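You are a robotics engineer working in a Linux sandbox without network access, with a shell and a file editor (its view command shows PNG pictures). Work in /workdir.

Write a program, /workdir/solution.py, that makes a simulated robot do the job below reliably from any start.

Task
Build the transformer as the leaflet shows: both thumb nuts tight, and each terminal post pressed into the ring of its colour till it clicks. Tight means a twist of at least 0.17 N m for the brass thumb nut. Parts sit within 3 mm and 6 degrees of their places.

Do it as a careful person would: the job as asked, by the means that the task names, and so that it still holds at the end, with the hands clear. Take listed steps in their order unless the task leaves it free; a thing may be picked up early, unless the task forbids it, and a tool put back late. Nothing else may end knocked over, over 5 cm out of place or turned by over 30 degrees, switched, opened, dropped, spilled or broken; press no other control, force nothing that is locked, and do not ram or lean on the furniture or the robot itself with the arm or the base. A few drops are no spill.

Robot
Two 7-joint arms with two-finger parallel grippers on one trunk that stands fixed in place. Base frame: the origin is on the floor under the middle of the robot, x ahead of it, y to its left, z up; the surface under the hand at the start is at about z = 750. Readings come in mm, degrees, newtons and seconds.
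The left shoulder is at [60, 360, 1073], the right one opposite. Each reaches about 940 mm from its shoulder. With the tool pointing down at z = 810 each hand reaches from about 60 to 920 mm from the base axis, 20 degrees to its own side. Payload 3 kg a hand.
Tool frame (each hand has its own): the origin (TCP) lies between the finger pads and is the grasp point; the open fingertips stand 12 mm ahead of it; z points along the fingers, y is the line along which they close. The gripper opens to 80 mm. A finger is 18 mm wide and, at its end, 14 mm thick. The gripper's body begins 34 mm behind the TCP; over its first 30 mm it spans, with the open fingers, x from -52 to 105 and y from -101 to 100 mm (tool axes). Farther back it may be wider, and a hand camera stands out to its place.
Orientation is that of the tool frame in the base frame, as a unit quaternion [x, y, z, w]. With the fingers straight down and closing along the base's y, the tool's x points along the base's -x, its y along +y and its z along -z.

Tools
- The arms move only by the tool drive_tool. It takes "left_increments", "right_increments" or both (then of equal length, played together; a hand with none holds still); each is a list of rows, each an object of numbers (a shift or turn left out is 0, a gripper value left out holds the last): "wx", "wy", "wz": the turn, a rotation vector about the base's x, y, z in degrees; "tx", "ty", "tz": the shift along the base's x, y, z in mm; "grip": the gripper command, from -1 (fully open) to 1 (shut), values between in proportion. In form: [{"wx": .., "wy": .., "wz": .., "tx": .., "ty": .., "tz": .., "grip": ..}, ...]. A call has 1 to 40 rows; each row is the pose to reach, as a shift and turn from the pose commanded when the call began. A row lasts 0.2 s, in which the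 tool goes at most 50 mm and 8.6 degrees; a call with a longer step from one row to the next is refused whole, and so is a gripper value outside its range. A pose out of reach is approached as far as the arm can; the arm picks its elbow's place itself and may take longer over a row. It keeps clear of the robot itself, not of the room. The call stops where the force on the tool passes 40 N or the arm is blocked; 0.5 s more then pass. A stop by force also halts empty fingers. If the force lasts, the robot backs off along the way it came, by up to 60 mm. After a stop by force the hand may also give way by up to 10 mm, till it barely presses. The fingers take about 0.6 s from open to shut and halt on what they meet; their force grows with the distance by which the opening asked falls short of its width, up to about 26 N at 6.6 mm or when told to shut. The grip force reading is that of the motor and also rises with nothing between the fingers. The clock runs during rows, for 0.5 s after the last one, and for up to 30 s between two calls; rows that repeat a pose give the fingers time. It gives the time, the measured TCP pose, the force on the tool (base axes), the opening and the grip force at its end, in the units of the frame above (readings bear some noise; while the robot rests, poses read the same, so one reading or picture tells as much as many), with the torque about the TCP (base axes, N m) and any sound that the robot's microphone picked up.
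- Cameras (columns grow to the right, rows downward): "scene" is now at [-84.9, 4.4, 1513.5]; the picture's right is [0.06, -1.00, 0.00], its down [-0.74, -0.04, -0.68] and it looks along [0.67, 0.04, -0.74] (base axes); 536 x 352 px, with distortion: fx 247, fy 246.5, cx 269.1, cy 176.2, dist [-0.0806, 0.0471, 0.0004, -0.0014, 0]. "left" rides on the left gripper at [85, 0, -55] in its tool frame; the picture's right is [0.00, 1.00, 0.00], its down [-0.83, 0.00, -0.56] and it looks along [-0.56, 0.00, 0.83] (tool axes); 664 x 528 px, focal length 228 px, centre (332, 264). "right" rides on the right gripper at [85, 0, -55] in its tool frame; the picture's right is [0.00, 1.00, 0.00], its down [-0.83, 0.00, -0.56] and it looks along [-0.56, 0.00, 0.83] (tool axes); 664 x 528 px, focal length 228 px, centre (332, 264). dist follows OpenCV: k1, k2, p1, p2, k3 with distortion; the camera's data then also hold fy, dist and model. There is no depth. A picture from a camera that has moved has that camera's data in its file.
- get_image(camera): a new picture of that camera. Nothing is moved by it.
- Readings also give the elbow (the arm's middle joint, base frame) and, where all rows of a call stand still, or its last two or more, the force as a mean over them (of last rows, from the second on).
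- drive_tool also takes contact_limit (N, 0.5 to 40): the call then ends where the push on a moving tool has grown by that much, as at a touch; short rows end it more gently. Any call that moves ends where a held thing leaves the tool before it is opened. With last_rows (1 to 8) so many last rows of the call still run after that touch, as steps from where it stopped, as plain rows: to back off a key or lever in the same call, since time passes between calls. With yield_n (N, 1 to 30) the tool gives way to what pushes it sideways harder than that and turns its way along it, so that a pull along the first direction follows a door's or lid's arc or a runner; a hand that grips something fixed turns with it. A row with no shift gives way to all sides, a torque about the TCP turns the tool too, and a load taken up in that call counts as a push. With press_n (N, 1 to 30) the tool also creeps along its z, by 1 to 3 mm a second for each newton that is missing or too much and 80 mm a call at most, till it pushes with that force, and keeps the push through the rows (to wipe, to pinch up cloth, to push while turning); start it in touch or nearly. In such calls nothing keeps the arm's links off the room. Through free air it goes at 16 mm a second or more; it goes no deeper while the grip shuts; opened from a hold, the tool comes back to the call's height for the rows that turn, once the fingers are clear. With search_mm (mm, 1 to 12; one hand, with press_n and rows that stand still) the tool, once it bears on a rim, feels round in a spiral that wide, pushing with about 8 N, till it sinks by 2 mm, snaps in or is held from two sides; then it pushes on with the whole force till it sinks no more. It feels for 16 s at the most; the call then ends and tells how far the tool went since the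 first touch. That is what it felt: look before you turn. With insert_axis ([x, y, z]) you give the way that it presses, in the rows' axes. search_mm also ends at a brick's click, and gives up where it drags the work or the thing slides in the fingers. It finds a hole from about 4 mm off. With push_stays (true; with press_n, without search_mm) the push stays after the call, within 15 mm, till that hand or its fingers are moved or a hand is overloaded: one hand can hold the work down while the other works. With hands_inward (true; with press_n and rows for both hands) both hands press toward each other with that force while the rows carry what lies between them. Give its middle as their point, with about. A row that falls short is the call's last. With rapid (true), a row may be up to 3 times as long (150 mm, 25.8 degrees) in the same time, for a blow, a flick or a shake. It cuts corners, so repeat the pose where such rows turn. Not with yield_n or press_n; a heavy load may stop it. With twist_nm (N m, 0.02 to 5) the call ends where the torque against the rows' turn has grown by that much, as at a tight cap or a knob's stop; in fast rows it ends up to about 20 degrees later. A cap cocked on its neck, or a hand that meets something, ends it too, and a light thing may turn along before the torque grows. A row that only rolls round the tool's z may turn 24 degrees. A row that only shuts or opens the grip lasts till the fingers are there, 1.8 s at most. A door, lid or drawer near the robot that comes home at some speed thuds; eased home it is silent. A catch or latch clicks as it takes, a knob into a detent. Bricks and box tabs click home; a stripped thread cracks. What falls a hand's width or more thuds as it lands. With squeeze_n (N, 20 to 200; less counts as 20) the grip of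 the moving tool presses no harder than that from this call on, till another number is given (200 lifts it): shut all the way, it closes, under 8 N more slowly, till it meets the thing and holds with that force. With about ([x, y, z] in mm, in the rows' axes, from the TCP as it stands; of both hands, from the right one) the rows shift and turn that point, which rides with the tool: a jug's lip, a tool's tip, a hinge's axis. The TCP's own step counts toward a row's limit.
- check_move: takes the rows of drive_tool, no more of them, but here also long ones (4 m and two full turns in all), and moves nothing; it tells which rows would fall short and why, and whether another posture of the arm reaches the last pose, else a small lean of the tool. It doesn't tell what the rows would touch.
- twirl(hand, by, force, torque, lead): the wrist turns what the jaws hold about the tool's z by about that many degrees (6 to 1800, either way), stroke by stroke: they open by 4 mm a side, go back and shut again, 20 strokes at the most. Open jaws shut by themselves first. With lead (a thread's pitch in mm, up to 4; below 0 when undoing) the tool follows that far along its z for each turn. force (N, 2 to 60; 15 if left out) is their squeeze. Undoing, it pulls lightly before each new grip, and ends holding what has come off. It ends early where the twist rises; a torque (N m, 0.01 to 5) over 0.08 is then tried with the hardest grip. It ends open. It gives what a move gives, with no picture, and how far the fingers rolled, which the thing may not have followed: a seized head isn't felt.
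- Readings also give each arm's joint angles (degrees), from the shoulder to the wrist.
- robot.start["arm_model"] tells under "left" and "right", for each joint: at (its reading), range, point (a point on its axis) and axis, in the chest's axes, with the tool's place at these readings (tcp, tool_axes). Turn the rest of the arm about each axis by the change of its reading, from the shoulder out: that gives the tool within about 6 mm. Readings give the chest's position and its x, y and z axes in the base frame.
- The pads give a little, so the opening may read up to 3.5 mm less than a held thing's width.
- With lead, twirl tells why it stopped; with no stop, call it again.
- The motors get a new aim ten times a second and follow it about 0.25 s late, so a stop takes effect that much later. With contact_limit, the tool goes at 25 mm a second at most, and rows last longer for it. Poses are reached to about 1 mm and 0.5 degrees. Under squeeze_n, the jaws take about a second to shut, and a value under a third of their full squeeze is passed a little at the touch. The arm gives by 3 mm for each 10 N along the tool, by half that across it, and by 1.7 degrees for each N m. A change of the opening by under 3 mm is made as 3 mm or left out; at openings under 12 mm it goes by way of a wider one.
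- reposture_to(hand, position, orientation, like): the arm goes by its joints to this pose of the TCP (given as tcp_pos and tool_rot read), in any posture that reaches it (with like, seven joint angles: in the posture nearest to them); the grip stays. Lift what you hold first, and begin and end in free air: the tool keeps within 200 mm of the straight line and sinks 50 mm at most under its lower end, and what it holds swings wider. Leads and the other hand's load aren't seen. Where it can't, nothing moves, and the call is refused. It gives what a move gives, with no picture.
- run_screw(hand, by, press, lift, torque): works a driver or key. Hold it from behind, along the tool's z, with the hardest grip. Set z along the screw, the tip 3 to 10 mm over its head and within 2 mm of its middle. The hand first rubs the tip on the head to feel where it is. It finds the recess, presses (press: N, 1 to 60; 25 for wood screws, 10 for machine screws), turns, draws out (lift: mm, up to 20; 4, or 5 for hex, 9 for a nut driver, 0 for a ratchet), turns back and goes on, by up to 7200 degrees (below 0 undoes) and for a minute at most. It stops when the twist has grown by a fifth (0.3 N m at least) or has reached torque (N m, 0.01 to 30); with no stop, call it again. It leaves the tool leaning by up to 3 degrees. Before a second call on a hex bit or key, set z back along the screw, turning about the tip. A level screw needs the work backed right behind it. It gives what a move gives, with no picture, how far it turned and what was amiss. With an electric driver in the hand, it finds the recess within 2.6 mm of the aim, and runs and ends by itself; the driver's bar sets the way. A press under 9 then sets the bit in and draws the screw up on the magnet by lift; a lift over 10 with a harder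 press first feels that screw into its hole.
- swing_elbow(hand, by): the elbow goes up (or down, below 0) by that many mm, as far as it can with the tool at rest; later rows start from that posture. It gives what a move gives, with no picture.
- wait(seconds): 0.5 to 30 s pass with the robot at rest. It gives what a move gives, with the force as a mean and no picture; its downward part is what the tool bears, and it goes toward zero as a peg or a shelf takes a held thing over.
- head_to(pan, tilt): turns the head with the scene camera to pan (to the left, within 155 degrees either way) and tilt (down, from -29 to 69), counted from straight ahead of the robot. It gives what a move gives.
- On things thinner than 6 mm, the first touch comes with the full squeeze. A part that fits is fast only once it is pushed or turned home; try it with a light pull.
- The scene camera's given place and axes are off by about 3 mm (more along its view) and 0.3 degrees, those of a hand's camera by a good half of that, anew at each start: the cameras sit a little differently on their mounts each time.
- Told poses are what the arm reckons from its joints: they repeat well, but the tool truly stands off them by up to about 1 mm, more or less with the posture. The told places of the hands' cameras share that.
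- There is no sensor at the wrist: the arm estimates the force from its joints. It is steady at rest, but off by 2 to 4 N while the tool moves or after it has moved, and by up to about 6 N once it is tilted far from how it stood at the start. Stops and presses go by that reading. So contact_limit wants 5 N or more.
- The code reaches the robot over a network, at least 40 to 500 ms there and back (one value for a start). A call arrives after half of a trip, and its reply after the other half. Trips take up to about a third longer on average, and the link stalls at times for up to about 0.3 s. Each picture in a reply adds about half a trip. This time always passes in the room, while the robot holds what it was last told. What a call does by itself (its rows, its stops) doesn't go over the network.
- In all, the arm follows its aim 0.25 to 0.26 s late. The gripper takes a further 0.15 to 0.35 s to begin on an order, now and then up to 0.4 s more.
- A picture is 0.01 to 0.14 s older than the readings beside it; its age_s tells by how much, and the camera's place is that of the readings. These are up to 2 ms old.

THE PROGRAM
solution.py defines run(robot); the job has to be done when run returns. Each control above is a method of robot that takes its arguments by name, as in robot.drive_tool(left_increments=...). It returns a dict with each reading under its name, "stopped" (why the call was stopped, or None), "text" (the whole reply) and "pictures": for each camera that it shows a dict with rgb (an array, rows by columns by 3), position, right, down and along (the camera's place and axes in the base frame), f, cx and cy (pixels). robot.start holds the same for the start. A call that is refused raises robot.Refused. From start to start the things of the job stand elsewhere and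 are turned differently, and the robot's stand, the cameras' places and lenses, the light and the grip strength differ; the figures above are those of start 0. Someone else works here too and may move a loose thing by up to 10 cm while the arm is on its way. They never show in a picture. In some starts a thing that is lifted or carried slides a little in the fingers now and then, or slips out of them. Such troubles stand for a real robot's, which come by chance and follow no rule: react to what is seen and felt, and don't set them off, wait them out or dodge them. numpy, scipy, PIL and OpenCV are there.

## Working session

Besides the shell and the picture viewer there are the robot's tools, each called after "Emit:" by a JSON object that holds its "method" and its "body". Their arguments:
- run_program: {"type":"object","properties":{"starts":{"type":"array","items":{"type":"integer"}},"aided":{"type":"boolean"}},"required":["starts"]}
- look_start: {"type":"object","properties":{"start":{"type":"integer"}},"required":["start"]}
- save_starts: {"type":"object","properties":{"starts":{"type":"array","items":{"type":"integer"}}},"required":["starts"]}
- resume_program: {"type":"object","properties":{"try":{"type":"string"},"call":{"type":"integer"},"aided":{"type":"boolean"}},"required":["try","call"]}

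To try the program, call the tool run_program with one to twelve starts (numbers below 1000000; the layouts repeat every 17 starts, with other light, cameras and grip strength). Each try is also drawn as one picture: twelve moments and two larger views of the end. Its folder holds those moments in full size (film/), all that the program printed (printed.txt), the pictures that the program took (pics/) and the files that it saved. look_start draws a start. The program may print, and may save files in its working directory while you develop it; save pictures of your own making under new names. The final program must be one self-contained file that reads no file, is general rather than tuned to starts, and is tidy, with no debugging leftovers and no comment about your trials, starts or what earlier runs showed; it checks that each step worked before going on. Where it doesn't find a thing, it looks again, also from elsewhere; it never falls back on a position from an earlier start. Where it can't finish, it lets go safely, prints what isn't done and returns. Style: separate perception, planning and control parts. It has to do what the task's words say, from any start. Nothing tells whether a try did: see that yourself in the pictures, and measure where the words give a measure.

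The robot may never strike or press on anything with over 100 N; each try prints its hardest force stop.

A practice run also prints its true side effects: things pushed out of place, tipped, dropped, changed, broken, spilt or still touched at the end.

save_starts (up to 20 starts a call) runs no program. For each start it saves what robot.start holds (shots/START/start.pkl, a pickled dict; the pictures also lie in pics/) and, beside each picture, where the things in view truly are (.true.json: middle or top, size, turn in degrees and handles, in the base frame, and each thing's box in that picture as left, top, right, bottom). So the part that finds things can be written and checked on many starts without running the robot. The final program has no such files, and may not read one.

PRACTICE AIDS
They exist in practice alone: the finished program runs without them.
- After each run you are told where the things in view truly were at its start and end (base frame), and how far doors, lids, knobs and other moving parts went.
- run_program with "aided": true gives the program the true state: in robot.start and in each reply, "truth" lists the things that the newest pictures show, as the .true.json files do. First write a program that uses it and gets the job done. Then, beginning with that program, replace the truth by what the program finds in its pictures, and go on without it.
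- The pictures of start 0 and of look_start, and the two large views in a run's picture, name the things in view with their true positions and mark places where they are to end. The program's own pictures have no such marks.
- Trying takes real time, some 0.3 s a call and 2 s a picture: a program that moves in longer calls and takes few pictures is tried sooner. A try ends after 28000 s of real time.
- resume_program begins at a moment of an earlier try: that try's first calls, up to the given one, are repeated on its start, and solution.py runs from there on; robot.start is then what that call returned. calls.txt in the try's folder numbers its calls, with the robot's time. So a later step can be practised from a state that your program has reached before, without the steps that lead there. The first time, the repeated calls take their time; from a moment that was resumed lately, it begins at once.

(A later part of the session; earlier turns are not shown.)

```bash
cd /workdir && sed -n 1091,1700p solution.py
```

```text
def square_to(vector, axis):
    vector = vector - axis * (vector @ axis)
    return vector / max(norm(vector), 1e-9)


class Posture:
    """How an arm (side 1: left, -1: right) stands, elbow up, with its tool at a pose. Two balls
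    stand for its wrist, as the forearm bulges to one side there."""

    def __init__(self, side, tool):
        self.shoulder = shoulder = np.array([60.0, side * 360.0, 1073.0])
        axis = tool[:3, 2]
        self.wrist = flange = tool[:3, 3] - HAND_LENGTH * axis
        for _ in range(4):
            self.stretch = norm(self.wrist - shoulder)
            along = (self.wrist - shoulder) / self.stretch
            cosine = (self.stretch ** 2 + FOREARM ** 2 - UPPER_ARM ** 2) / (2 * self.stretch * FOREARM)
            rise = np.arccos(min(cosine, 1.0)) + np.radians(FOREARM_KINK)
            back = square_to(UP, along) * np.sin(rise) - along * np.cos(rise)
            offset = square_to(back, axis)
            self.wrist = flange + WRIST_OFFSET * offset
        self.balls = np.array([self.wrist, self.wrist + WRIST_BULGE * np.cross(axis, offset)])
        self.bend = angle_between(back, -axis)
        self.crossing = -side * flange[1]
        self.roll = wrap(side * heading(offset @ tool[:3, :3]) + 45) - 45
        self.yaw = 180 + heading(flange - shoulder) + side * self.roll

    def swivel(self, elbow):
        """By how many degrees an elbow has swung aside from straight up."""
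        along = (self.wrist - self.shoulder) / norm(self.wrist - self.shoulder)
        return angle_between(square_to(elbow - self.shoulder, along), square_to(UP, along))

    @property
    def strain(self):
        """0 well within the arm's range, rising toward its limits and infinite beyond."""
        rooms = np.array([(714 - self.stretch) / 35, (self.stretch - 280) / 50, self.bend / 37,
                          (118 - self.roll) / 20, (self.roll + 205) / 60, (300 - self.crossing) / 150])
        return np.inf if rooms.min() < 0 else float(25 * np.sum(np.maximum(1 - rooms, 0) ** 2))


def solid(xs, ys, zs, margin, pitch=0.0):
    """A box in tool axes, as its frame, its half sizes and the room that it wants."""
    corners = box_corners(xs, ys, zs)
    return pose(corners.mean(axis=0), turn("y", pitch)), np.ptp(corners, axis=0) / 2, margin


@functools.lru_cache(None)
def hand_solids(opening):
    """Six boxes for the body, camera and wrist, then three for each finger."""
    solids = [solid((-20, 20), (-95, 95), (-44, -PALM), 2.5), solid((-22, 22), (-102, 102), (-112, -42), 4),
              solid((-52, -20), (-19, 19), (-85, -44), 3), solid((79, 106), (-14, 14), (-80, -54), 4, -34),
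              solid((26, 89), (-12, 12), (-92, -80), 1, -23), solid((-48, 48), (-48, 48), (-270, -112), 12)]
    for side in (-1, 1):
        for near, far, zs in ((0, 14, (-6, FINGERTIP)), (2, 21, (-20, -6)), (4, 28, (-PALM, -20))):
            solids.append(solid((-9, 9), (side * (opening / 2 + near), side * (opening / 2 + far)), zs, 1.2))
    frames, halves, margins = map(np.array, zip(*solids))
    corners = np.array([apply(frame, half * box_corners(*[(-1, 1)] * 3)) for frame, half in zip(frames, halves)])
    return frames, halves, margins, corners


def clearances(tool, opening, balls, points):
    """The spare room (mm) between the hand and these points, and between it and the bench."""
    frames, halves, margins, corners = hand_solids(round(opening))
    lowest = apply(tool, corners)[..., 2].min(axis=1) - TABLE
    bench = min(lowest[:6].min() - 2, lowest[6:].min() + 2, balls[:, 2].min() - TABLE - WRIST_RADIUS)
    local = apply(inverse(tool), points)
    local = local[np.all(abs(local - (25, 0, -125)) < (120, 135, 170), axis=1)]
    outside = np.maximum(abs((local - frames[:, None, :3, 3]) @ frames[:, :3, :3]) - halves[:, None], 0)
    hand = np.min(np.sqrt(np.min(np.sum(outside ** 2, axis=2), axis=1, initial=900)) - margins)
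    return min(hand, np.min(cdist(points, balls), initial=1e3) - WRIST_RADIUS), bench


def gap_to(shape, frame, points):
    """How near these points come to the box round a shape; below 0, how deep they lie in it."""
    local = apply(inverse(frame), points)
    beyond = np.maximum(shape.corners.min(axis=0) - local, local - shape.corners.max(axis=0))
    return float(np.min(norm(np.maximum(beyond, 0), axis=1) + np.minimum(beyond.max(axis=1), 0), initial=1e3))


def curtain(thing):
    """Points from the rim of an overhanging thing down to the bench, which keep a hand from under it."""
    rim = apply(thing.frame, thing.kind.shape.prisms[0].rims.points[::3])
    return np.vstack([rim - drop * UP for drop in np.arange(16, rim[:, 2].max() - TABLE, 16)])


def surfaces(things):
    return np.vstack([np.zeros((0, 3))] + [apply(thing.frame, thing.kind.shape.surface) for thing in things]
                     + [curtain(thing) for thing in things if thing.kind in (YOKE, BOARD) and thing.seat is not None])


def near(points, centre, radius):
    return points[np.sum((points[:, :2] - centre[:2]) ** 2, axis=1) < radius ** 2]


def pose_cost(side, tool, opening, points):
    """How awkward a pose is for an arm; infinite if it is out of reach or hits something."""
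    posture = Posture(side, tool)
    strain = posture.strain
    if strain == np.inf:
        return np.inf
    room, bench = clearances(tool, opening, posture.balls, points)
    return np.inf if min(room, bench) < 0 else strain + 0.6 * max(6 - room, 0) ** 2


def sweep(side, start, end):
    """Poses from start to end, turning the way round that the wrist allows."""
    ends = []
    for tool in (start, end):
        yaw, roll, lean = Rotation.from_matrix(tool[:3, :3] @ turn("x", 180)).as_euler("ZXY", degrees=True)
        expected = Posture(side, tool).yaw
        ends.append(np.r_[tool[:3, 3], expected + wrap(yaw - expected), lean, roll])
    change = ends[1] - ends[0]
    count = int(max(norm(change[:2]) / 20, norm(change[3:]) / 4)) + 1
    return [pose(step[:3], hand_down(*step[3:])) for step in np.linspace(*ends, count + 1)[1:]]


def bare_detour(start, end, radius, points):
    """A spot to go by, so that a carried thing is over other things as little as may be."""
    spots = level_grid(np.arange(380.0, 800, 30), np.arange(-420.0, 421, 30), 0)[..., :2].reshape(-1, 2)
    spots = np.vstack([(start + end) / 2, spots])
    tree, costs = KDTree(points[:, :2]), 0
    for fixed in (start, end):
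        way = spots[:, None] + np.linspace(0, 1, 24)[:, None] * (fixed - spots)[:, None]
        costs += norm(fixed - spots, axis=1) * (1 + 6 * np.mean(tree.query(way)[0] < radius + 12, axis=1))
    return spots[np.argmin(costs)]


def routes(side, start, end, opening, points, load=None):
    """Ways that lead up from start, across and to above end, clear of the points; the best first.
    A load, (shape, hold), is carried low, and over the bare bench where there is a choice."""
    def in_reach(tool):
        posture = Posture(side, tool)
        return posture.stretch < 716 and posture.crossing < 300

    def at(tool, height):
        return raised(tool, height - tool[2, 3])

    def floor(tool):
        close = near(points, tool[:3, 3], 330)
        for height in np.arange(TABLE + 45, TABLE + 350, 15):
            lifted = at(tool, height)
            room, bench = clearances(lifted, opening, Posture(side, lifted).balls, close)
            if load:
                room = min(room, gap_to(load[0], lifted @ load[1], close))
                bench = min(bench, apply(lifted @ load[1], load[0].corners)[:, 2].min() - TABLE)
            if room > 10 and bench > 30:
                return height
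        return np.inf

    def upright(tool):
        return pose(tool[:3, 3], hand_down(180))

    near_by = pose((480, side * 200, start[2, 3]), hand_down(180))
    detours = [[], [near_by], [upright(start)], [upright(end)], [upright(start), near_by, upright(end)]]
    if load:
        halfway = sweep(side, start, end)
        spot = bare_detour(start[:2, 3], end[:2, 3], min(load[0].radius, 40), points)
        detours.insert(0, [pose((*spot, start[2, 3]), halfway[len(halfway) // 2][:3, :3])])
    for detour in detours:
        stops = [start] + detour + [end]
        tools = [start] + [tool for one, other in zip(stops, stops[1:]) for tool in sweep(side, one, other)]
        heights = ndimage.maximum_filter1d([floor(tool) for tool in tools], 3)
        heights = np.minimum(np.maximum.accumulate(heights), np.maximum.accumulate(heights[::-1])[::-1])
        heights[[0, -1]] = np.maximum(heights[[0, -1]], (start[2, 3], end[2, 3]))
        steps = np.arange(len(tools))
        heights = np.max(heights - (30 if load else 12) * abs(steps - steps[:, None]), axis=1)
        if heights.max() < np.inf and all(in_reach(at(*stop)) for stop in zip(tools[1:], heights[1:])):
            way = [at(*stop) for stop in zip(tools, heights)]
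            yield way[:-1:2] + way[-1:]
# ----------------------------------------------------------------------------
# Planning: the leaflet's steps, and how to get each part to its seat
# ----------------------------------------------------------------------------

PAD_HEIGHTS = {COPPER_COIL: 21.0, TAPED_COIL: 15.0, YOKE: 10.5, SLEEVE: 11.5, NUT: 11.5}
POST_LEAN, POST_DEPTH = 50.0, 5.0
BALANCED, TOUCH_GAP, SLIDE_LENGTHS = 20.0, 4.0, range(0, 241, 15)


class Grip:
    """A way to take a thing as it lies. The hand's yaw is counted from the thing's own, and
    along is how far off its middle it is taken. A skew or roll of the hand is one that the
    thing follows as the jaws shut. Gap is the room on either side of it in the open jaws. Tool
    and laying are the tool's poses over the thing's base, to take it and to set it down."""

    def __init__(self, kind, rest, yaw, lean=0.0, skew=0.0, roll=0.0, along=0.0, gap=7.0):
        corners = apply(rest.pose, kind.shape.corners)
        jaws = direction(yaw + 90)
        across = corners @ jaws
        self.yaw, self.lean, self.skew, self.roll, self.along, self.gap = yaw, lean, skew, roll, along, gap
        self.width = float(np.ptp(across))
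        square, rotation = hand_down(yaw, lean), hand_down(yaw + skew, lean, roll)
        between_pads = np.clip(corners, (-25, -25, 0), (25, 25, rest.top))
        self.opening = min(2 * gap + np.ptp(between_pads @ rotation[:, 1]), FULL_OPENING)
        lowest = 1.5 + abs(rotation[2]) @ (9, (self.opening / 2 + 14), FINGERTIP - PAD_MIDDLE)
        height = max(lowest, PAD_HEIGHTS.get(kind, 0) * rest.upright)
        pads = jaws * (across.max() + across.min()) / 2 + along * direction(yaw % 180) + height * UP
        self.tool = pose(pads - PAD_MIDDLE * rotation[:, 2], rotation)
        self.laying = pose(pads - PAD_MIDDLE * square[:, 2], square)
        self.hold = inverse(self.laying) @ rest.pose
        self.bite = rest.top - height + abs(rotation[2]) @ (9, -self.width / 2, FINGERTIP - PAD_MIDDLE)
        self.cost = (abs(lean) * (0.5 if lean > 0 else 0.25) + 0.6 * abs(skew) + 2 * abs(roll) + 0.7 * (7 - gap) ** 2
                     + (0.5 if kind.large else 4) * min(abs(along), BALANCED))

    def on(self, thing):
        return thing.base @ self.tool

    def slides(self, base, bearing):
        """The ways to slide a long thing at a bearing from its length, as lists of (tool, base)."""
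        for swing in (0, -15, 15, -35, 35):
            spots = [base @ flat(*(self.along, 0, 0) + np.sign(self.along) * length * direction(bearing), swing * min(length / 75, 1))
                     for length in SLIDE_LENGTHS]
            yield 0.2 * abs(swing), [(spot @ flat(-self.along, 0, 0, 0) @ self.tool,
                                      spot @ flat(0, 0, 0, self.skew) @ flat(-self.along, 0, 0, 0)) for spot in spots]


class Touch:
    """A way to slide a long thing where there is no room for the jaws: the shut fingertips bear
    on its top and draw it along, and its far end trails behind them."""

    def __init__(self, rest, yaw, lean, along):
        rotation = hand_down(yaw, lean)
        self.along, self.opening, self.cost = along, 0.0, 45 + 0.25 * abs(lean) - 0.3 * abs(along)
        tip = (9 * np.sign(lean) * (abs(lean) > 10), 0, FINGERTIP)
        self.tool = pose((along, 0, rest.top + TOUCH_GAP) - rotation @ tip, rotation)

    def on(self, thing):
        base = thing.base
        top = near(surfaces([thing]), apply(base, (self.along, 0, 0)), 18)[:, 2].max()
        return raised(base @ self.tool, top - base[2, 3] - thing.rest.top)

    def slides(self, base, bearing):
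        way, trail = np.sign(self.along) * direction(bearing), []
        if abs(bearing) < 90 and way @ self.tool[:3, 2] < 0.06:
            for length in SLIDE_LENGTHS:
                lag = 2 * np.degrees(np.arctan(np.tan(np.radians(bearing / 2)) * np.exp(-length / (abs(self.along) + 80))))
                trail.append((base @ shifted(self.tool, length * way),
                              base @ flat(*(self.along, 0, 0) + length * way, bearing - lag) @ flat(-self.along, 0, 0, 0)))
            yield 0, trail


@functools.lru_cache(None)
def fitting_grips(kind, rest):
    """The grips from which a thing can go straight to its seat."""
    if kind in POSTS.values():
        return [] if rest.level else [Grip(kind, rest, 180, -POST_LEAN)]
    if not rest.upright:
        return []
    yaws = range(0, 360, {1: 15, 90: 90}.get(rest.period, 180))
    return [Grip(kind, rest, yaw, along=along, gap=gap) for yaw in yaws for gap in (7, 4, 2)
            for along in ((0, -10, 10) if kind in (YOKE, BOARD) else (0,))]


@functools.lru_cache(None)
def moving_grips(kind, rest):
    """All grips by which a thing can be lifted or dragged."""
    if kind in (YOKE, BOARD):
        yaws, skews, alongs = (0, 180), (0, -10, 10), (0, -BALANCED, BALANCED, -60, 60, -78, 78)
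    else:
        yaws, skews = (range(0, 360, 15), (0,)) if rest.period == 1 else (range(0, 360, 90), (0, -15, 15, -28, 28))
        alongs = (0, -4, 4)
    ways = itertools.product(yaws, (0, -15, 15, -22, -30, 28, -42, -50), skews, (0, -6, 6, -12, 12), alongs, (7, 3))
    grips = [grip for grip in (Grip(kind, rest, *way) for way in ways) if grip.bite > 4]
    if kind in POSTS.values() and not rest.level:
        for grip in grips:
            grip.cost += 40 * (grip.yaw % 180 != 0)
    return grips


@functools.lru_cache(None)
def touches(rest):
    return [Touch(rest, *way) for way in itertools.product(range(0, 360, 20), (0, -10, -20, 15, -32, -45), (-79, 79, -60, 60, -35, 35))]


def misturned(kind, frame):
    """By how many degrees a thing would have to be tipped before a fitting grip can take it."""
    tilt = angle_between(frame[:3, 2], UP)
    return abs(tilt - 90) if kind in POSTS.values() else tilt if kind is NUT else min(tilt, 180 - tilt)


@functools.lru_cache(None)
def tipping_grips(kind, rest):
    """The grips that take a thing with the hand leant one way, to set it down with the hand
    leant the other way, so that it comes to lie on its next side."""
    grips = []
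    for yaw, leans in itertools.product(range(0, 360, 15 if rest.period == 1 else 90), ((-50, 28), (28, -50))):
< truncated lines 288-334 >
... [yaw for yaw in range(0, 360, 90) if self.tool(np.eye(4), hold, yaw, 0)[0, 0] * self.x > 0.9 * LIMB_X]
        return {YOKE: (0, 180), BOARD: (0,)}.get(self.kind, range(0, 360, 15))

    def pressing(self, support, yaw, above):
        """The pose at which the fingertips are this far above the part when it is home."""
        return support @ pose((self.x, 0, self.height + self.kind.height + FINGERTIP + above), hand_down(yaw))


def leaflet_seats():
    """Steps 2 to 9 of the leaflet, in their order."""
    seats, height = [], 28.0
    for kind, xs, entry in ([(kind, (-LIMB_X, LIMB_X), LIMB_TOP) for kind in (SPACER, COPPER_COIL, SPACER, TAPED_COIL)]
                            + [(YOKE, (0,), ROD_TOP), (SLEEVE, (-ROD_X, ROD_X), ROD_TOP),
                               (BOARD, (0,), ROD_TOP), (NUT, (-ROD_X, ROD_X), ROD_TOP)]):
        seats += [Seat(kind, x, height, entry) for x in xs]
        height = LIMB_TOP if kind is TAPED_COIL else height + kind.height
    return seats


class Plan:
    """One arm takes a thing by a grip, and then does one of three things: puts it on its
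    seat, sets it down at `spot`, or drags it through the poses `trail`."""

    def __init__(self, cost, side, thing, grip, spot=None, trail=None):
        self.cost, self.side, self.thing, self.grip = cost, side, thing, grip
        self.spot, self.trail = spot, trail

    @property
    def stops(self):
        return self.trail or [(self.grip.on(self.thing), self.thing.base)]

    def swept(self):
        """Points of the hand and of the thing, wherever the plan has them on the bench."""
        hand = hand_solids(round(self.grip.opening))[3].reshape(-1, 3)
        return [points for tool, base in self.stops for points in (apply(tool, hand), surfaces([self.thing.at(base)]))]

    def room(self, points):
        """How much room these points leave to the hand and to the thing."""
        return min(min(clearances(tool, self.grip.opening, Posture(self.side, tool).balls, points)[0],
                       gap_to(self.thing.kind.shape, base @ self.thing.rest.pose, points) - 5) for tool, base in self.stops)


def cheapest(plans):
    return min((plan for plan in plans if plan and plan.cost < np.inf), key=lambda plan: plan.cost, default=None)


class Planner:
    """Plans for one thing and one seat, with all else standing where it is."""

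    def __init__(self, world, thing, seat, ignored=()):
        self.world, self.thing, self.seat = world, thing, seat
        self.points = world.obstacles([thing, *ignored])
        self.seatings = {}

    def picks(self, thing, grips, limit=np.inf):
        """The plans to pick a thing up that work, best first."""
        plans, points = [], np.vstack([near(self.points, thing.middle, 400), surfaces([thing])])
        for grip in sorted(grips, key=lambda grip: grip.cost):
            if len(plans) >= limit and grip.cost > sorted(plan.cost for plan in plans)[limit - 1]:
                break
            tool = grip.on(thing)
            for side in (1, -1):
                cost = pose_cost(side, tool, grip.opening, points)
                if cost < np.inf and Posture(side, raised(tool, 80)).stretch < 716:
                    plans.append(Plan(cost + grip.cost + self.world.wariness(side, tool), side, thing, grip))
        return sorted(plans, key=lambda plan: plan.cost)

    def seating(self, side, hold, width):
        """The cost of the best way for this arm to seat the part so held, and its turn."""
        seat, support = self.seat, self.world.support(self.seat)
        points = near(self.points, support[:3, 3], 400)

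        def cost(yaw):
            tool = seat.tool(support, hold, yaw, seat.lowest(hold))
            if Posture(side, raised(tool, 90)).stretch > 716:
                return np.inf
            ease = abs(Posture(side, tool).roll + 20) / 6 if seat.kind in (SLEEVE, NUT) else 0
            return pose_cost(side, tool, width + 7, points[:0] if seat.on_limb else points) + ease + self.world.wariness(side, tool)

        return min(((cost(yaw), yaw) for yaw in seat.yaws(hold)), default=(np.inf, None))

    def pressing(self):
        """The arm and the yaw of its hand that suit best to press the part home."""
        seat, support = self.seat, self.world.support(self.seat)

        def cost(way):
            tool = seat.pressing(support, way[1], seat.entry - seat.height + 35)
            return min(Posture(way[0], tool).strain, 200) + self.world.wariness(way[0], tool) + 10 * (way[0] != seat.side)

        return min(itertools.product((1, -1), [180 * (seat.x < 0)] if seat.on_limb else [0, 180]), key=cost)

    def direct(self, thing):
        plans = self.picks(thing, fitting_grips(thing.kind, thing.rest))
        for plan in plans:
            key = plan.side, plan.grip.yaw * (thing.rest.period > 1), plan.grip.along
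            if key not in self.seatings:
                self.seatings[key] = self.seating(plan.side, plan.grip.hold, plan.grip.width)
            plan.cost += self.seatings[key][0]
        return cheapest(plans)

    def spots(self, side, grip, avoid=()):
        """(cost, base) of free spots where this arm can set the thing down, roomiest first."""
        thing, bench = self.thing, self.world.bench
        grid = level_grid(np.arange(390.0, 640, 25), np.arange(-425.0, 426, 25), TABLE).reshape(-1, 3)
        standing = np.vstack([self.points[::3]] + list(avoid))
        room = np.minimum(KDTree(standing[:, :2]).query(grid[:, :2])[0], bench.room_at(grid))
        room -= thing.kind.shape.radius * (0.6 if thing.kind in (YOKE, BOARD) else 1)
        costs = (0.5 * np.maximum(75 - room, 0) + 0.02 * norm(grid - thing.middle, axis=1)
                 + 0.04 * norm(grid - self.world.core.middle, axis=1))
        taken = []
        for index in np.argsort(costs):
            if room[index] < 15 or any(norm(grid[index] - other) < 55 for other in taken):
                continue
            taken.append(grid[index])
            points = near(standing, grid[index], 400), near(self.points, grid[index], 400)
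            for yaw in range(0, 360, 15):
                base = flat(*grid[index], yaw)
                if gap_to(thing.kind.shape, base @ thing.rest.pose, points[0]) > 12:
                    cost = pose_cost(side, base @ grip.laying, grip.opening, points[1])
                    if cost < np.inf:
                        yield costs[index] + cost + self.world.wariness(side, base @ grip.laying), base
            yield None

    def free_spot(self, side, grip):
        """The nearest good spot to put the thing out of the hand; else where it was taken from."""
        spots = filter(None, itertools.islice(self.spots(side, grip), 120))
        return min(spots, key=lambda spot: spot[0], default=(0, self.thing.base))[1]

    def onward(self, thing):
        """The best next pick of a thing: the one for its seat, or one that tips it over."""
        if misturned(thing.kind, thing.rest.pose) < 45:
            return self.direct(thing)
        return cheapest(self.picks(thing, tipping_grips(thing.kind, thing.rest), 1))

    def transfer(self, grips, rate, avoid=()):
        """Set the thing down at a free spot. rate(thing) gives the cost of what is then left to do."""
        thing = self.thing
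        for pick in self.picks(thing, grips, 3)[:3]:
            best, tried = None, 0
            for spot in self.spots(pick.side, pick.grip, avoid):
                if spot is None:
                    tried += 1
                    if tried >= 25 or tried >= 3 and best:
                        break
                elif not best or pick.cost + spot[0] + 40 < best.cost:
                    cost = pick.cost + spot[0] + 40 + rate(thing.at(spot[1]))
                    best = cheapest([best, Plan(cost, pick.side, thing, pick.grip, spot=spot[1])])
            if best:
                return best
        return None

    def lifting_grips(self, off_middle=BALANCED):
        return [grip for grip in moving_grips(self.thing.kind, self.thing.rest) if abs(grip.along) <= off_middle]

    def trails(self, thing, bearings):
        """The plans that slide a long thing by one of its ends, in a line at one of these
        bearings from its length, as far as each can go."""
        points, lying = near(self.points, thing.middle, 600), inverse(thing.base) @ thing.frame
        least_gap = min(5.0, gap_to(thing.kind.shape, thing.frame, points) - 0.5)

        def works(pick, tool, base):
            return (gap_to(thing.kind.shape, base @ lying, points) >= least_gap
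                    and pose_cost(pick.side, tool, pick.grip.opening, points) < np.inf)

        choices = [moving_grips(thing.kind, thing.rest)] + [touches(thing.rest)] * int(thing.base[2, 3] < TABLE + 6)
        for grips, end in itertools.product(choices, (1, -1)):
            picks = self.picks(thing, [grip for grip in grips if grip.along * end > BALANCED], 4)
            for pick, bearing in itertools.product({pick.side: pick for pick in picks[::-1]}.values(), bearings):
                for cost, trail in pick.grip.slides(thing.base, bearing):
                    trail = list(itertools.takewhile(lambda stop: works(pick, *stop), trail))
                    yield Plan(pick.cost + cost + 0.1 * abs(wrap(bearing, 180)) + 60, pick.side, thing, pick.grip, trail=trail)

    def drag(self, thing):
        """Slide a long thing till its middle can be got at."""
        balanced = [grip for grip in moving_grips(thing.kind, thing.rest)
                    if abs(grip.along) <= BALANCED and grip.gap > 5 and grip.cost < 24 and not grip.skew]
        best = None
        for plan in sorted(self.trails(thing, range(-60, 61, 15)), key=lambda plan: plan.cost):
            for count in range(len(plan.trail), 2, -3):
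                if best and plan.cost + count > best.cost:
                    continue
                after = cheapest(self.picks(thing.at(plan.trail[count - 1][1]), balanced, 1))
                if not after:
                    break
                best = cheapest([best, Plan(plan.cost + count + after.cost, plan.side, thing, plan.grip, trail=plan.trail[:count])])
        return best

    def shove(self):
        """Push a long thing by one end, so that it can then be dragged by the other."""
        thing, openings = self.thing, []
        grips = [grip for grip in moving_grips(thing.kind, thing.rest) if grip.gap > 5 and not grip.skew]
        for plan in self.trails(thing, range(120, 241, 20)):
            if len(plan.trail) > 1:
                other_end = [grip for grip in grips if grip.along * np.sign(plan.grip.along) < -70]
                after = cheapest(self.picks(thing.at(plan.trail[-1][1]), other_end, 1))
                if after:
                    openings.append((plan.cost + after.cost, plan))
        plans = (plan for _, plan in sorted(openings, key=lambda opening: opening[0])[:5])
        return next((plan for plan in plans if self.drag(thing.at(plan.trail[-1][1]))), None)

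    def best(self):
        def onward_cost(moved):
            return getattr(self.onward(moved), "cost", np.inf)

        thing, plan = self.thing, None
        if misturned(thing.kind, thing.rest.pose) >= 45:
            plan = self.transfer(tipping_grips(thing.kind, thing.rest), lambda moved: 0)
        elif not thing.perched:
            plan = self.direct(thing)
        if not plan or plan.spot is None and plan.cost > 45:
            plan = cheapest([plan, self.transfer(self.lifting_grips(), onward_cost)])
        if not plan and thing.kind in (YOKE, BOARD):
            plan = self.drag(thing) or self.shove()
        if not plan and thing.kind is BOARD:
            plan = self.transfer(self.lifting_grips(60), onward_cost)
        return plan


def make_room(world, thing, seat, movable):
    """The plan that sets aside one of the movable things that keep this thing from its seat."""
    wish = Planner(world, thing, seat, movable).best()
    if not wish:
        return None
    rooms = {other: wish.room(surfaces([other])) for other in movable}
    planners = (Planner(world, other, seat) for other in sorted(movable, key=rooms.get) if rooms[other] < 18)
    return next(filter(None, (planner.transfer(planner.lifting_grips(), lambda moved: 0, wish.swept()) for planner in planners)), None)


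def shift_core(world, thing, seat):
    """The plan that slides the core, by the part on top of it, out of the way to a thing."""
    built = world.built()
    handle = max((part for part in built if part.kind.large), key=lambda part: part.frame[2, 3])
    wish = handle is not world.core and Planner(world, thing, seat, built).best()
    if not wish:
        return None
    tower, others, core = surfaces(built), world.obstacles(built), world.core.frame
    least_gap = min(5.0, gap_to(CORE.shape, core, others) - 0.5)

    def works(pick, shift):
        return (abs(core[1, 3] + shift[1]) < 170 and core[0, 3] + shift[0] > 500
                and gap_to(CORE.shape, shifted(core, shift), others) >= least_gap
                and pose_cost(pick.side, shifted(pick.grip.on(handle), shift), pick.grip.opening, others) < np.inf)

    plans = []
    picks = Planner(world, handle, seat).picks(handle, fitting_grips(handle.kind, handle.rest), 3)[:3]
    for pick, bearing in itertools.product(picks, range(0, 360, 30)):
        trail = []
        for shift in itertools.takewhile(functools.partial(works, pick), np.outer(SLIDE_LENGTHS, direction(bearing))):
            trail.append((shifted(pick.grip.on(handle), shift), shifted(handle.base, shift)))
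            if len(trail) > 2 and wish.room(tower + shift) > 12:
                plans.append(Plan(pick.cost + norm(shift * (1.5, 1, 0)) / 4, pick.side, handle, pick.grip, trail=trail))
                break
    return cheapest(plans)


def next_move(world, things, seat):
    """The plan that brings one of these things nearer to the seat. Where none can be got at, it is
    the plan that sets another part aside, a small one if that will do, or else shifts the core."""
    plan = cheapest(Planner(world, thing, seat).direct(thing) for thing in things if not thing.perched)
    if not plan or plan.cost > 45:
        plan = cheapest(Planner(world, thing, seat).best() for thing in things)
    for spared, thing in itertools.product(((RACK, YOKE, BOARD), (RACK,)), things):
        plan = plan or make_room(world, thing, seat, [other for other in world.loose() if other is not thing and other.kind not in spared])
    return plan or cheapest(shift_core(world, thing, seat) for thing in things if not thing.perched)
# ----------------------------------------------------------------------------
# Control: one arm
# ----------------------------------------------------------------------------

ROW_KEYS = ("tx", "ty", "tz", "wx", "wy", "wz")
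USUAL_JOINTS = [0.0, 10.0, 0.0, 120.0, 0.0, 60.0, -45.0]
TOUCH = 14.0


class Trouble(Exception):
    """A step did not work; the message says what was seen or felt."""
```

```bash
cd /workdir && sed -n 1701,2190p solution.py
```

```text
class Lost(Trouble):
    """A thing is not where it was."""

    def __init__(self, thing):
        super().__init__(f"the {thing.kind.name} is not where it was")
        self.thing = thing


class NoWay(Trouble):
    """An arm cannot get to a pose."""

    def __init__(self, name, target):
        super().__init__(f"the {name} arm has no clear way")
        self.target = target


def between(start, end, share):
    swing = to_rotvec(end[:3, :3] @ start[:3, :3].T)
    return pose(start[:3, 3] + share * (end[:3, 3] - start[:3, 3]), from_rotvec(share * swing) @ start[:3, :3])


def subdivide(start, waypoints, step, swing):
    poses = []
    for end in waypoints:
        length, angle = distance(start, end)
        count = max(1, int(np.ceil(max(length / step, angle / swing) - 1e-6)))
        poses += [between(start, end, (k + 1) / count) for k in range(count)]
        start = end
    return poses


class Arm:
    """Moves one arm to poses of the base frame and keeps its newest readings."""

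    def __init__(self, robot, name):
        self.robot, self.name = robot, name
        self.side = 1 if name == "left" else -1
        self.mount, self.wood, self.clicked = CAMERA_MOUNT, None, False
        self._read(robot.start)
        self.aim = self.tool

    def _read(self, reply):
        def reading(key):
            return reply[f"{self.name}_{key}"]
        self.reply = reply
        self.tool = pose(reading("tcp_pos"), Rotation.from_quat(reading("tool_rot")).as_matrix())
        self.elbow, self.joints = np.array(reading("elbow"), float), np.array(reading("joint angles"), float)
        self.opening = float(reading("opening"))
        self.clicked |= bool(re.search("heard:.*(snap|click)", reply.get("text", "")))

    def _rows(self, poses, opening=None):
        rows, swing = [], np.zeros(3)
        for target in poses:
            short_way = to_rotvec(target[:3, :3] @ self.aim[:3, :3].T)
            swing = min(short_way, short_way * (1 - 360 / max(norm(short_way), 1e-9)), key=lambda way: norm(way - swing))
            rows.append(dict(zip(ROW_KEYS, map(float, np.r_[target[:3, 3] - self.aim[:3, 3], swing]))))
            if opening is not None:
                rows[-1]["grip"] = float(np.clip(1 - 2 * opening / FULL_OPENING, -1, 1))
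        return {f"{self.name}_increments": rows}

    def drive(self, poses, opening=None, **options):
        """One call with these poses as its rows. Returns why it was stopped, or None."""
        self._read(self.robot.drive_tool(**self._rows(poses, opening), **options))
        stopped = self.reply["stopped"]
        if stopped and "row's line" in stopped:
            self.aim = min(subdivide(self.aim, poses, 0.1, 0.5), key=lambda p: sum(distance(p, self.tool)))
        else:
            self.aim = self.tool if stopped or "press_n" in options else poses[-1]
        return stopped

    def move(self, *waypoints, opening=None, step=40.0, swing=8.0, **options):
        """Go through the waypoints in straight lines. Returns why it was stopped, or None."""
        poses = subdivide(self.aim, waypoints, step, swing)
        while poses:
            count = sum(1 for _ in itertools.takewhile(lambda p: distance(p, self.aim)[1] < 170, poses[:40]))
            stopped = self.drive(poses[:count], opening, **options)
            if stopped:
                return stopped
            poses = poses[count:]
        return None

    def go_through(self, *waypoints, **options):
        """As move, where nothing is expected in the way."""
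        stopped = self.move(*waypoints, **options)
        if stopped:
            raise Trouble(f"the {self.name} arm was stopped: {stopped}")
        length, angle = distance(self.tool, self.aim)
        if length > 10 or angle > 4:
            raise Trouble(f"the {self.name} arm fell short by {length:.0f} mm and {angle:.0f} degrees")

    def reaches(self, poses):
        """Whether the arm could go through these poses from where it stands."""
        poses = poses[::-1][::len(poses) // 40 + 1][::-1]
        return "short" not in self.robot.check_move(**self._rows(poses))["text"]

    def feel_to(self, target, step=5.0):
        """Go slowly toward a pose. Returns False if it met something twice on the way."""
        return any(not self.move(target, step=step, contact_limit=TOUCH) for _ in range(2))

    def settle(self, target, tolerance):
        """Come down on a pose and make up for what the sticking joints leave undone.
        Returns the offset of the aim that holds the tool there."""
        offset = error = np.zeros(3)
        for attempt in range(4):
            offset = offset - 0.7 * error
            if attempt:
                self.go_through(shifted(raised(target, 6), offset))
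            arrived = self.feel_to(shifted(target, offset))
            error = self.tool[:3, 3] - target[:3, 3]
            if not arrived or norm(error) > 3:
                raise Trouble(f"the {self.name} hand met something {norm(error):.0f} mm short of its aim")
            if norm(error * (1, 1, 0.35)) < tolerance:
                break
        return offset

    def press(self, force, rows=2, **options):
        """Creep straight down till the tool bears with this force. Returns why it was stopped, or None."""
        return self.drive([self.aim] * rows, press_n=force, insert_axis=[0, 0, -1], **options)

    def take_bearings(self):
        """In free air the tool stands where it is commanded; a push leaves the aim off from that."""
        if distance(self.aim, self.tool)[0] > 1.5:
            self.aim = pose(self.tool[:3, 3], self.aim[:3, :3])

    def twirl(self, degrees, **options):
        """Returns how far the fingers rolled, and why they stopped early or else None."""
        self._read(self.robot.twirl(hand=self.name, by=float(degrees), **options))
        self.aim = self.tool
        return float(re.search(r"fingers rolled: (-?[\d.]+)", self.reply["text"]).group(1)), self.reply["stopped"]

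    def keep_elbow_up(self):
        if Posture(self.side, self.tool).swivel(self.elbow) > 35:
            self._read(self.robot.swing_elbow(hand=self.name, by=200))
            self.aim = self.tool

    @property
    def wound(self):
        """Whether the shoulder has wound round, as it may while the upper arm passes the vertical."""
        return abs(self.joints[0]) > 100

    def reposture(self, target):
        """Go by the joints to a pose, in the usual posture. Returns whether the arm could."""
        try:
            self._read(self.robot.reposture_to(hand=self.name, position=target[:3, 3].tolist(), like=USUAL_JOINTS,
                                               orientation=Rotation.from_matrix(target[:3, :3]).as_quat().tolist()))
        except self.robot.Refused:
            return False
        self.aim = self.tool
        return True

    def set_opening(self, opening):
        self.drive([self.aim], opening)

    def look(self):
        picture = self.robot.get_image(camera=self.name)["pictures"][self.name]
        return View(picture, self.opening, self.mount, self.wood)

    def calibrate(self):
        view = self.look()
        self.mount, self.wood = calibrate_camera(view)[0], view.wood


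# ----------------------------------------------------------------------------
# Control: what a hand does with the parts
# ----------------------------------------------------------------------------

LOOK_HEIGHT, OVERVIEW_HEIGHT, MEETING_POINT = 55.0, 960.0, (440.0, 0.0, 1000.0)
THREAD_PITCH, FREE_TURNS, NUT_OPENING = 1.0, 5.2, 39.0
TIGHT, SIDE_VIEW_WEIGHT = 0.17, 0.4


class Hand(Arm):
    """An arm at work on the bench; it keeps the world up to date with what it sees."""

    def __init__(self, robot, name, world):
        super().__init__(robot, name)
        self.world = world
        self.held = self.hold = self.grip = self.target = None
        self.home = pose((470, self.side * 520, 1070), hand_down(180))

    def travel(self, target, opening, beyond):
        """Go up, across and down to a pose, clear of all that is known, so that the pose `beyond` is in reach next."""
        load, ends = self.held and (self.held.kind.shape, self.hold), [target] if beyond is None else [target, beyond]
        ways = routes(self.side, self.aim, target, max(self.opening, opening or 0), self.world.obstacles([self.held]), load)
        way = next((way for way in ways if self.reaches(way + ends)), None)
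        if not way:
            raise NoWay(self.name, ends[-1])
        rise, descent = subdivide(self.aim, way[:1], 20, 8), subdivide(way[-1], [target], 20, 8)
        if opening is not None and way[0][2, 3] > self.aim[2, 3] + 1:
            self.go_through(*rise)
            rise = []
        self.go_through(*rise, *way[1:], *descent, opening=opening, step=45)

    def go(self, target, opening=None, beyond=None):
        """Travel to a pose, to stand there with the shoulder unwound and the elbow up."""
        for _ in range(2):
            if self.wound:
                self.untangle()
            self.travel(target, opening, beyond)
            if not self.wound:
                break
        self.keep_elbow_up()

    def park(self):
        if distance(self.aim, self.home)[0] > 5:
            try:
                self.go(self.home)
            except NoWay:
                self.untangle()
                self.go(self.home)
            self.take_bearings()

    def untangle(self):
        """Rise high above everything and take up the usual posture: there, or else at home."""
        self.move(raised(self.aim, self.home[2, 3] + 30 - self.aim[2, 3]))
        self.take_bearings()
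        if self.tool[2, 3] > TABLE + 280 and not self.reposture(self.aim):
            self.reposture(self.home)

    @property
    def dropped(self):
        return self.held is not None and self.opening < 2.5

    def look_over(self, point):
        """A view of a point from above and from the robot's side."""
        x, y = np.clip(point[:2] - (40, 0), (400, -600), (760, 500))
        self.go(pose((x, y, OVERVIEW_HEIGHT), hand_down(180)), FULL_OPENING)
        return self.look()

    def sight_core(self):
        """Take a view, and fit the core to it."""
        view = self.look()
        if self.held:
            self.check_hold(view)
        if not self.world.follow_core(view, [(self.held.kind.shape, view.tool @ self.hold)] if self.held else []):
            raise Lost(self.world.core)
        return view

    def sight(self, thing):
        """Take a view, and find in it a thing that should lie close by."""
        if thing.seat is not None:
            self.sight_core()
            return
        view = self.look()
        if not any(self.world.follow(thing, view, reach) for reach in (30 + thing.kind.shape.radius, 220)):
            raise Lost(thing)

    def reach_for(self, thing, grip):
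        """Bring the open hand to a thing. Returns False, without touching it, if it lies elsewhere by now."""
        planned, lying, self.grip = grip.on(thing), (thing.rest, thing.perched), grip
        self.go(raised(planned, LOOK_HEIGHT), grip.opening, planned)
        self.sight(thing)
        self.target = grip.on(thing)
        if (thing.rest, thing.perched) != lying or max(distance(self.target, planned)) > 6:
            return False
        self.go_through(raised(self.target, 30), step=20)
        self.settle(self.target, 0.8)
        return True

    def take(self, thing):
        """Shut the jaws on a thing that the hand has reached for."""
        grip = self.grip
        error = (inverse(self.target) @ self.tool)[:3, 3] * (1, 0, 1)
        self.set_opening(0)
        less, more = (0.45 * grip.width, 6) if thing.perched else (4.5, 2)
        if not grip.width - less < self.opening < grip.width + more:
            raise Trouble(f"the jaws read {self.opening:.0f} mm on the {thing.kind.name}")
        self.held, self.hold = thing, shifted(grip.hold, -error)

    def offer(self):
        """Hold a long thing upright, out toward the other arm."""
        self.go(pose(MEETING_POINT, hand_down(-90 * self.side, -90)))

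    def take_over(self, giver):
        """Take what the other hand offers, by its other face and just above that hand's fingers."""
        thing, given, back = giver.held, giver.grip, pose((0, 0, -130))
        self.grip = Grip(thing.kind, thing.rest, given.yaw, along=given.along + 26 * direction(given.yaw)[0])
        self.target = giver.tool @ giver.hold @ pose((0, 0, thing.kind.height), OVERTURNED) @ inverse(self.grip.hold)
        self.go(self.target @ back, self.grip.opening)
        self.feel_to(self.target)
        self.take(thing)
        giver.held = None
        giver.set_opening(self.grip.opening)
        giver.go_through(giver.aim @ back, step=20)

    def check_hold(self, view):
        hold, quality = hold_seen(self.held.kind, self.hold, view)
        if quality < 0.4:
            raise Trouble(f"the {self.held.kind.name} does not show in the jaws as it was taken")
        self.hold = hold

    def let_go(self, opening):
        """Open the jaws and rise to where the camera sees what they held."""
        self.held = None
        self.set_opening(opening)
        self.go_through(raised(self.aim, LOOK_HEIGHT), step=15)

    def set_down(self, base):
        """Lower the held thing till it lies on the bench at this base, and let it go."""
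        thing, tool = self.held, raised(base @ self.grip.laying, 0.5)
        self.go(raised(tool, 30))
        self.feel_to(tool)
        thing.frame = base @ thing.rest.pose
        self.let_go(self.grip.opening)
        self.sight(thing)

    def drag(self, thing, trail):
        """Slide a thing through a trail, in the jaws or under the fingertips."""
        options = {}
        if isinstance(self.grip, Touch):
            self.feel_to(raised(self.aim, -TOUCH_GAP), step=2)
            self.press(10)
            options = {"press_n": 10, "insert_axis": [0, 0, -1]}
        else:
            self.take(thing)
        offset = self.aim[:3, 3] - trail[0][0][:3, 3]
        stopped = self.move(*(shifted(tool, offset) for tool, _ in trail), step=8, swing=4, **options)
        self.world.slide(thing, min(trail, key=lambda stop: distance(stop[0], self.tool)[0])[1])
        self.let_go(self.grip.opening)
        self.take_bearings()
        self.sight(thing)
        if stopped:
            raise Trouble(f"the {thing.kind.name} would not slide: {stopped}")

    def back_out(self):
        """After trouble: ease off, and rise clear of the work with what is still held."""
        for _ in range(2):
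            self.move(self.tool)
            if self.dropped:
                self.held.lose(self.tool[:3, 3])
                self.held = None
            if self.grip and not self.held:
                self.set_opening(max(self.opening, self.grip.opening))
            if not self.move(raised(self.aim, np.clip(TABLE + 230 - self.tool[2, 3], 0, LOOK_HEIGHT)), step=10):
                break
        self.take_bearings()

    def height_over(self, seat):
        """How high the held part is, counted as the seat's height is."""
        return (inverse(self.world.support(seat)) @ self.tool @ self.hold)[2, 3]

    def bring_over(self, seat, yaw):
        """Hold the part just over what guides it. Returns the tool pose for any height of it."""
        def tool(height):
            return seat.tool(self.world.support(seat), self.hold, yaw, height)

        above, aside = seat.lookout
        lookout, known = tool(seat.entry + above), self.world.core.frame
        self.go(lookout @ pose((0, -aside * np.sign(lookout[0, 1]), 0)), beyond=tool(seat.lowest(self.hold)))
        self.sight_core()
        if aside and distance(known, self.world.core.frame)[0] < 4:
            self.world.move_core(between(known, self.world.core.frame, SIDE_VIEW_WEIGHT))
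        self.go_through(tool(seat.entry + 16), step=15)
        offset = self.settle(tool(seat.entry + 4), 0.45)
        return lambda height: shifted(tool(height), offset)

    def leave_on(self, seat, yaw):
        self.world.build_in(self.held, seat, yaw)
        seat.side, seat.firm, seat.snug, seat.tight = self.side, seat.kind is NUT, False, False
        self.held = None

    def swung(self, depth):
        """Whether a long part has swung in the jaws as it would if one of its ends had not gone this deep."""
        swing = np.degrees(max(depth, 5.5) / ROD_X)
        hold, _ = swung_hold(self.held.kind, self.hold, self.look(), 0.5, swing * np.linspace(-1.4, 1.4, 5))
        return distance(hold, self.hold)[1] > 0.45 * swing

    def slip_on(self, seat, yaw):
        """Slide the held part down its limb or rods, and let it go."""
        tool, on_both_rods = self.bring_over(seat, yaw), seat.kind in (YOKE, BOARD)
        depth = 5.5 if on_both_rods else 11
        self.feel_to(tool(seat.entry - depth), step=1.5)
        if self.height_over(seat) > seat.entry - depth / 2:
            self.press(8, search_mm=4)
            if self.height_over(seat) > seat.entry - depth / 2:
                raise Trouble(f"the {seat.kind.name} does not go on")
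        if on_both_rods and self.swung(seat.entry - self.height_over(seat)):
            self.move(tool(seat.entry + 12), step=2)
            raise Trouble(f"the {seat.kind.name} goes on at one end only")
        for _ in range(2):
            above = self.height_over(seat) - seat.lowest(self.hold)
            if above > 2.5:
                self.feel_to(raised(self.aim, -above))
        above = self.height_over(seat) - seat.height
        if above > 4 and on_both_rods:
            self.check_hold(self.look())
            self.move(tool(seat.entry + 4), step=2, swing=1)
            raise Trouble(f"the {seat.kind.name} sticks {above:.0f} mm above its seat")
        self.leave_on(seat, yaw)
        self.let_go(self.grip.width + 9)
        if seat.on_limb:
            above = self.world.height_seen(seat, self.look())
        seat.firm = above is not None and above < 2.5

    def plug_in(self, seat, yaw):
        """Stand the held post in its socket, and let it go."""
        tool = self.bring_over(seat, yaw)
        self.clicked = False
        self.feel_to(tool(seat.lowest(self.hold)), step=1.5)
        if self.height_over(seat) > seat.entry - 2.5:
            self.press(8, search_mm=3)
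            if self.height_over(seat) > seat.entry - 2.5:
                raise Trouble(f"the {seat.kind.name} does not find its socket")
        self.leave_on(seat, yaw)
        self.let_go(self.grip.width + 7)

    def press_home(self, seat, yaw):
        """Press a part down with the fingertips, astride of the limb or rod that it is on."""
        def tool(above):
            return seat.pressing(self.world.support(seat), yaw, above)

        travel = seat.entry - seat.height
        self.go(tool(travel + 35), 26 if seat.on_limb else 9 if seat.kind is SLEEVE else 0)
        self.sight_core()
        offset = self.settle(tool(travel + 5), 0.8)
        self.feel_to(shifted(tool(-5), offset), step=2)
        if self.tool[2, 3] < tool(-3.5)[2, 3]:
            raise Lost(seat.part)
        self.press(26 if seat.on_board else 10, rows=10)
        if seat.on_board and not self.clicked:
            self.press(30, rows=10)
        above = self.tool[2, 3] - tool(0)[2, 3]
        self.move(raised(self.aim, travel + 45), step=15)
        self.take_bearings()
        if seat.on_limb and above > 2.5:
            above = self.world.height_seen(seat, self.look())
            if above is None:
                raise Lost(seat.part)
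        seat.firm = above < 2.5 and (self.clicked or not seat.on_board)
        if not seat.firm:
            raise Trouble(f"the {seat.kind.name} does not go home; it stands {above:.0f} mm high")

    def screw_on(self, seat, yaw):
        """Set the held nut on its rod and run it down till it nearly bears. The nut is on when
        the rod keeps it from going sideways, and it has sunk by the rod's point and no more."""
        tool = self.bring_over(seat, yaw)
        self.feel_to(tool(seat.entry - 5), step=1.5)
        touch = self.tool
        caught = "sank" in (self.press(8, search_mm=2) or "") or norm((self.tool - touch)[:2, 3]) < 1.5
        if not caught or not 1 < seat.entry - self.height_over(seat) < 3.8:
            self.move(self.aim @ flat(0, 0, 0, -60), raised(self.aim, 6) @ flat(0, 0, 0, -100))
            raise Trouble("the nut does not find its rod")
        self.leave_on(seat, yaw)
        self.run_down(seat, 360 * FREE_TURNS, 0.15)
        self.let_go(NUT_OPENING)

    def run_down(self, seat, degrees, torque):
        """Turn a nut with a light grip, so far or till its twist reaches the torque."""
        while degrees > 30:
            rolled, stopped = self.twirl(min(degrees, 1800), force=15, torque=torque, lead=THREAD_PITCH)
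            if stopped and "nothing" in stopped:
                raise Lost(seat.part)
            degrees = 0 if stopped else degrees - max(rolled, 90)

    def resists(self, seat, torque):
        """Whether the nut between the open jaws bears this twist."""
        self.move(self.aim @ flat(0, 0, 0, -15))
        self.set_opening(0)
        if self.opening < 18:
            raise Lost(seat.part)
        stopped = self.move(self.aim @ flat(0, 0, 0, 8), swing=1, twist_nm=torque)
        self.set_opening(NUT_OPENING)
        return "torque" in (stopped or "")

    def tighten(self, seat, hold, yaw, fully):
        """Turn a nut till it just bears, or fully: till the hardest grip slips on it and it
        has stood the test of its twist twice running."""
        def tool():
            return seat.tool(self.world.support(seat), hold, yaw, seat.height + 0.5)

        self.go(raised(tool(), LOOK_HEIGHT), NUT_OPENING)
        self.sight_core()
        self.go_through(raised(tool(), 22), step=15)
        self.settle(tool(), 0.6)
        if fully:
            tests = []
            while tests[-2:] != [True, True]:
                if len(tests) == 12:
                    raise Trouble("the nut does not come tight")
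                self.twirl(180, force=60, torque=0.6)
                tests.append(self.resists(seat, TIGHT))
        else:
            self.run_down(seat, 900, 0.07)
        seat.snug, seat.tight = True, fully
        self.let_go(NUT_OPENING)


# ----------------------------------------------------------------------------
# The job
# ----------------------------------------------------------------------------
```

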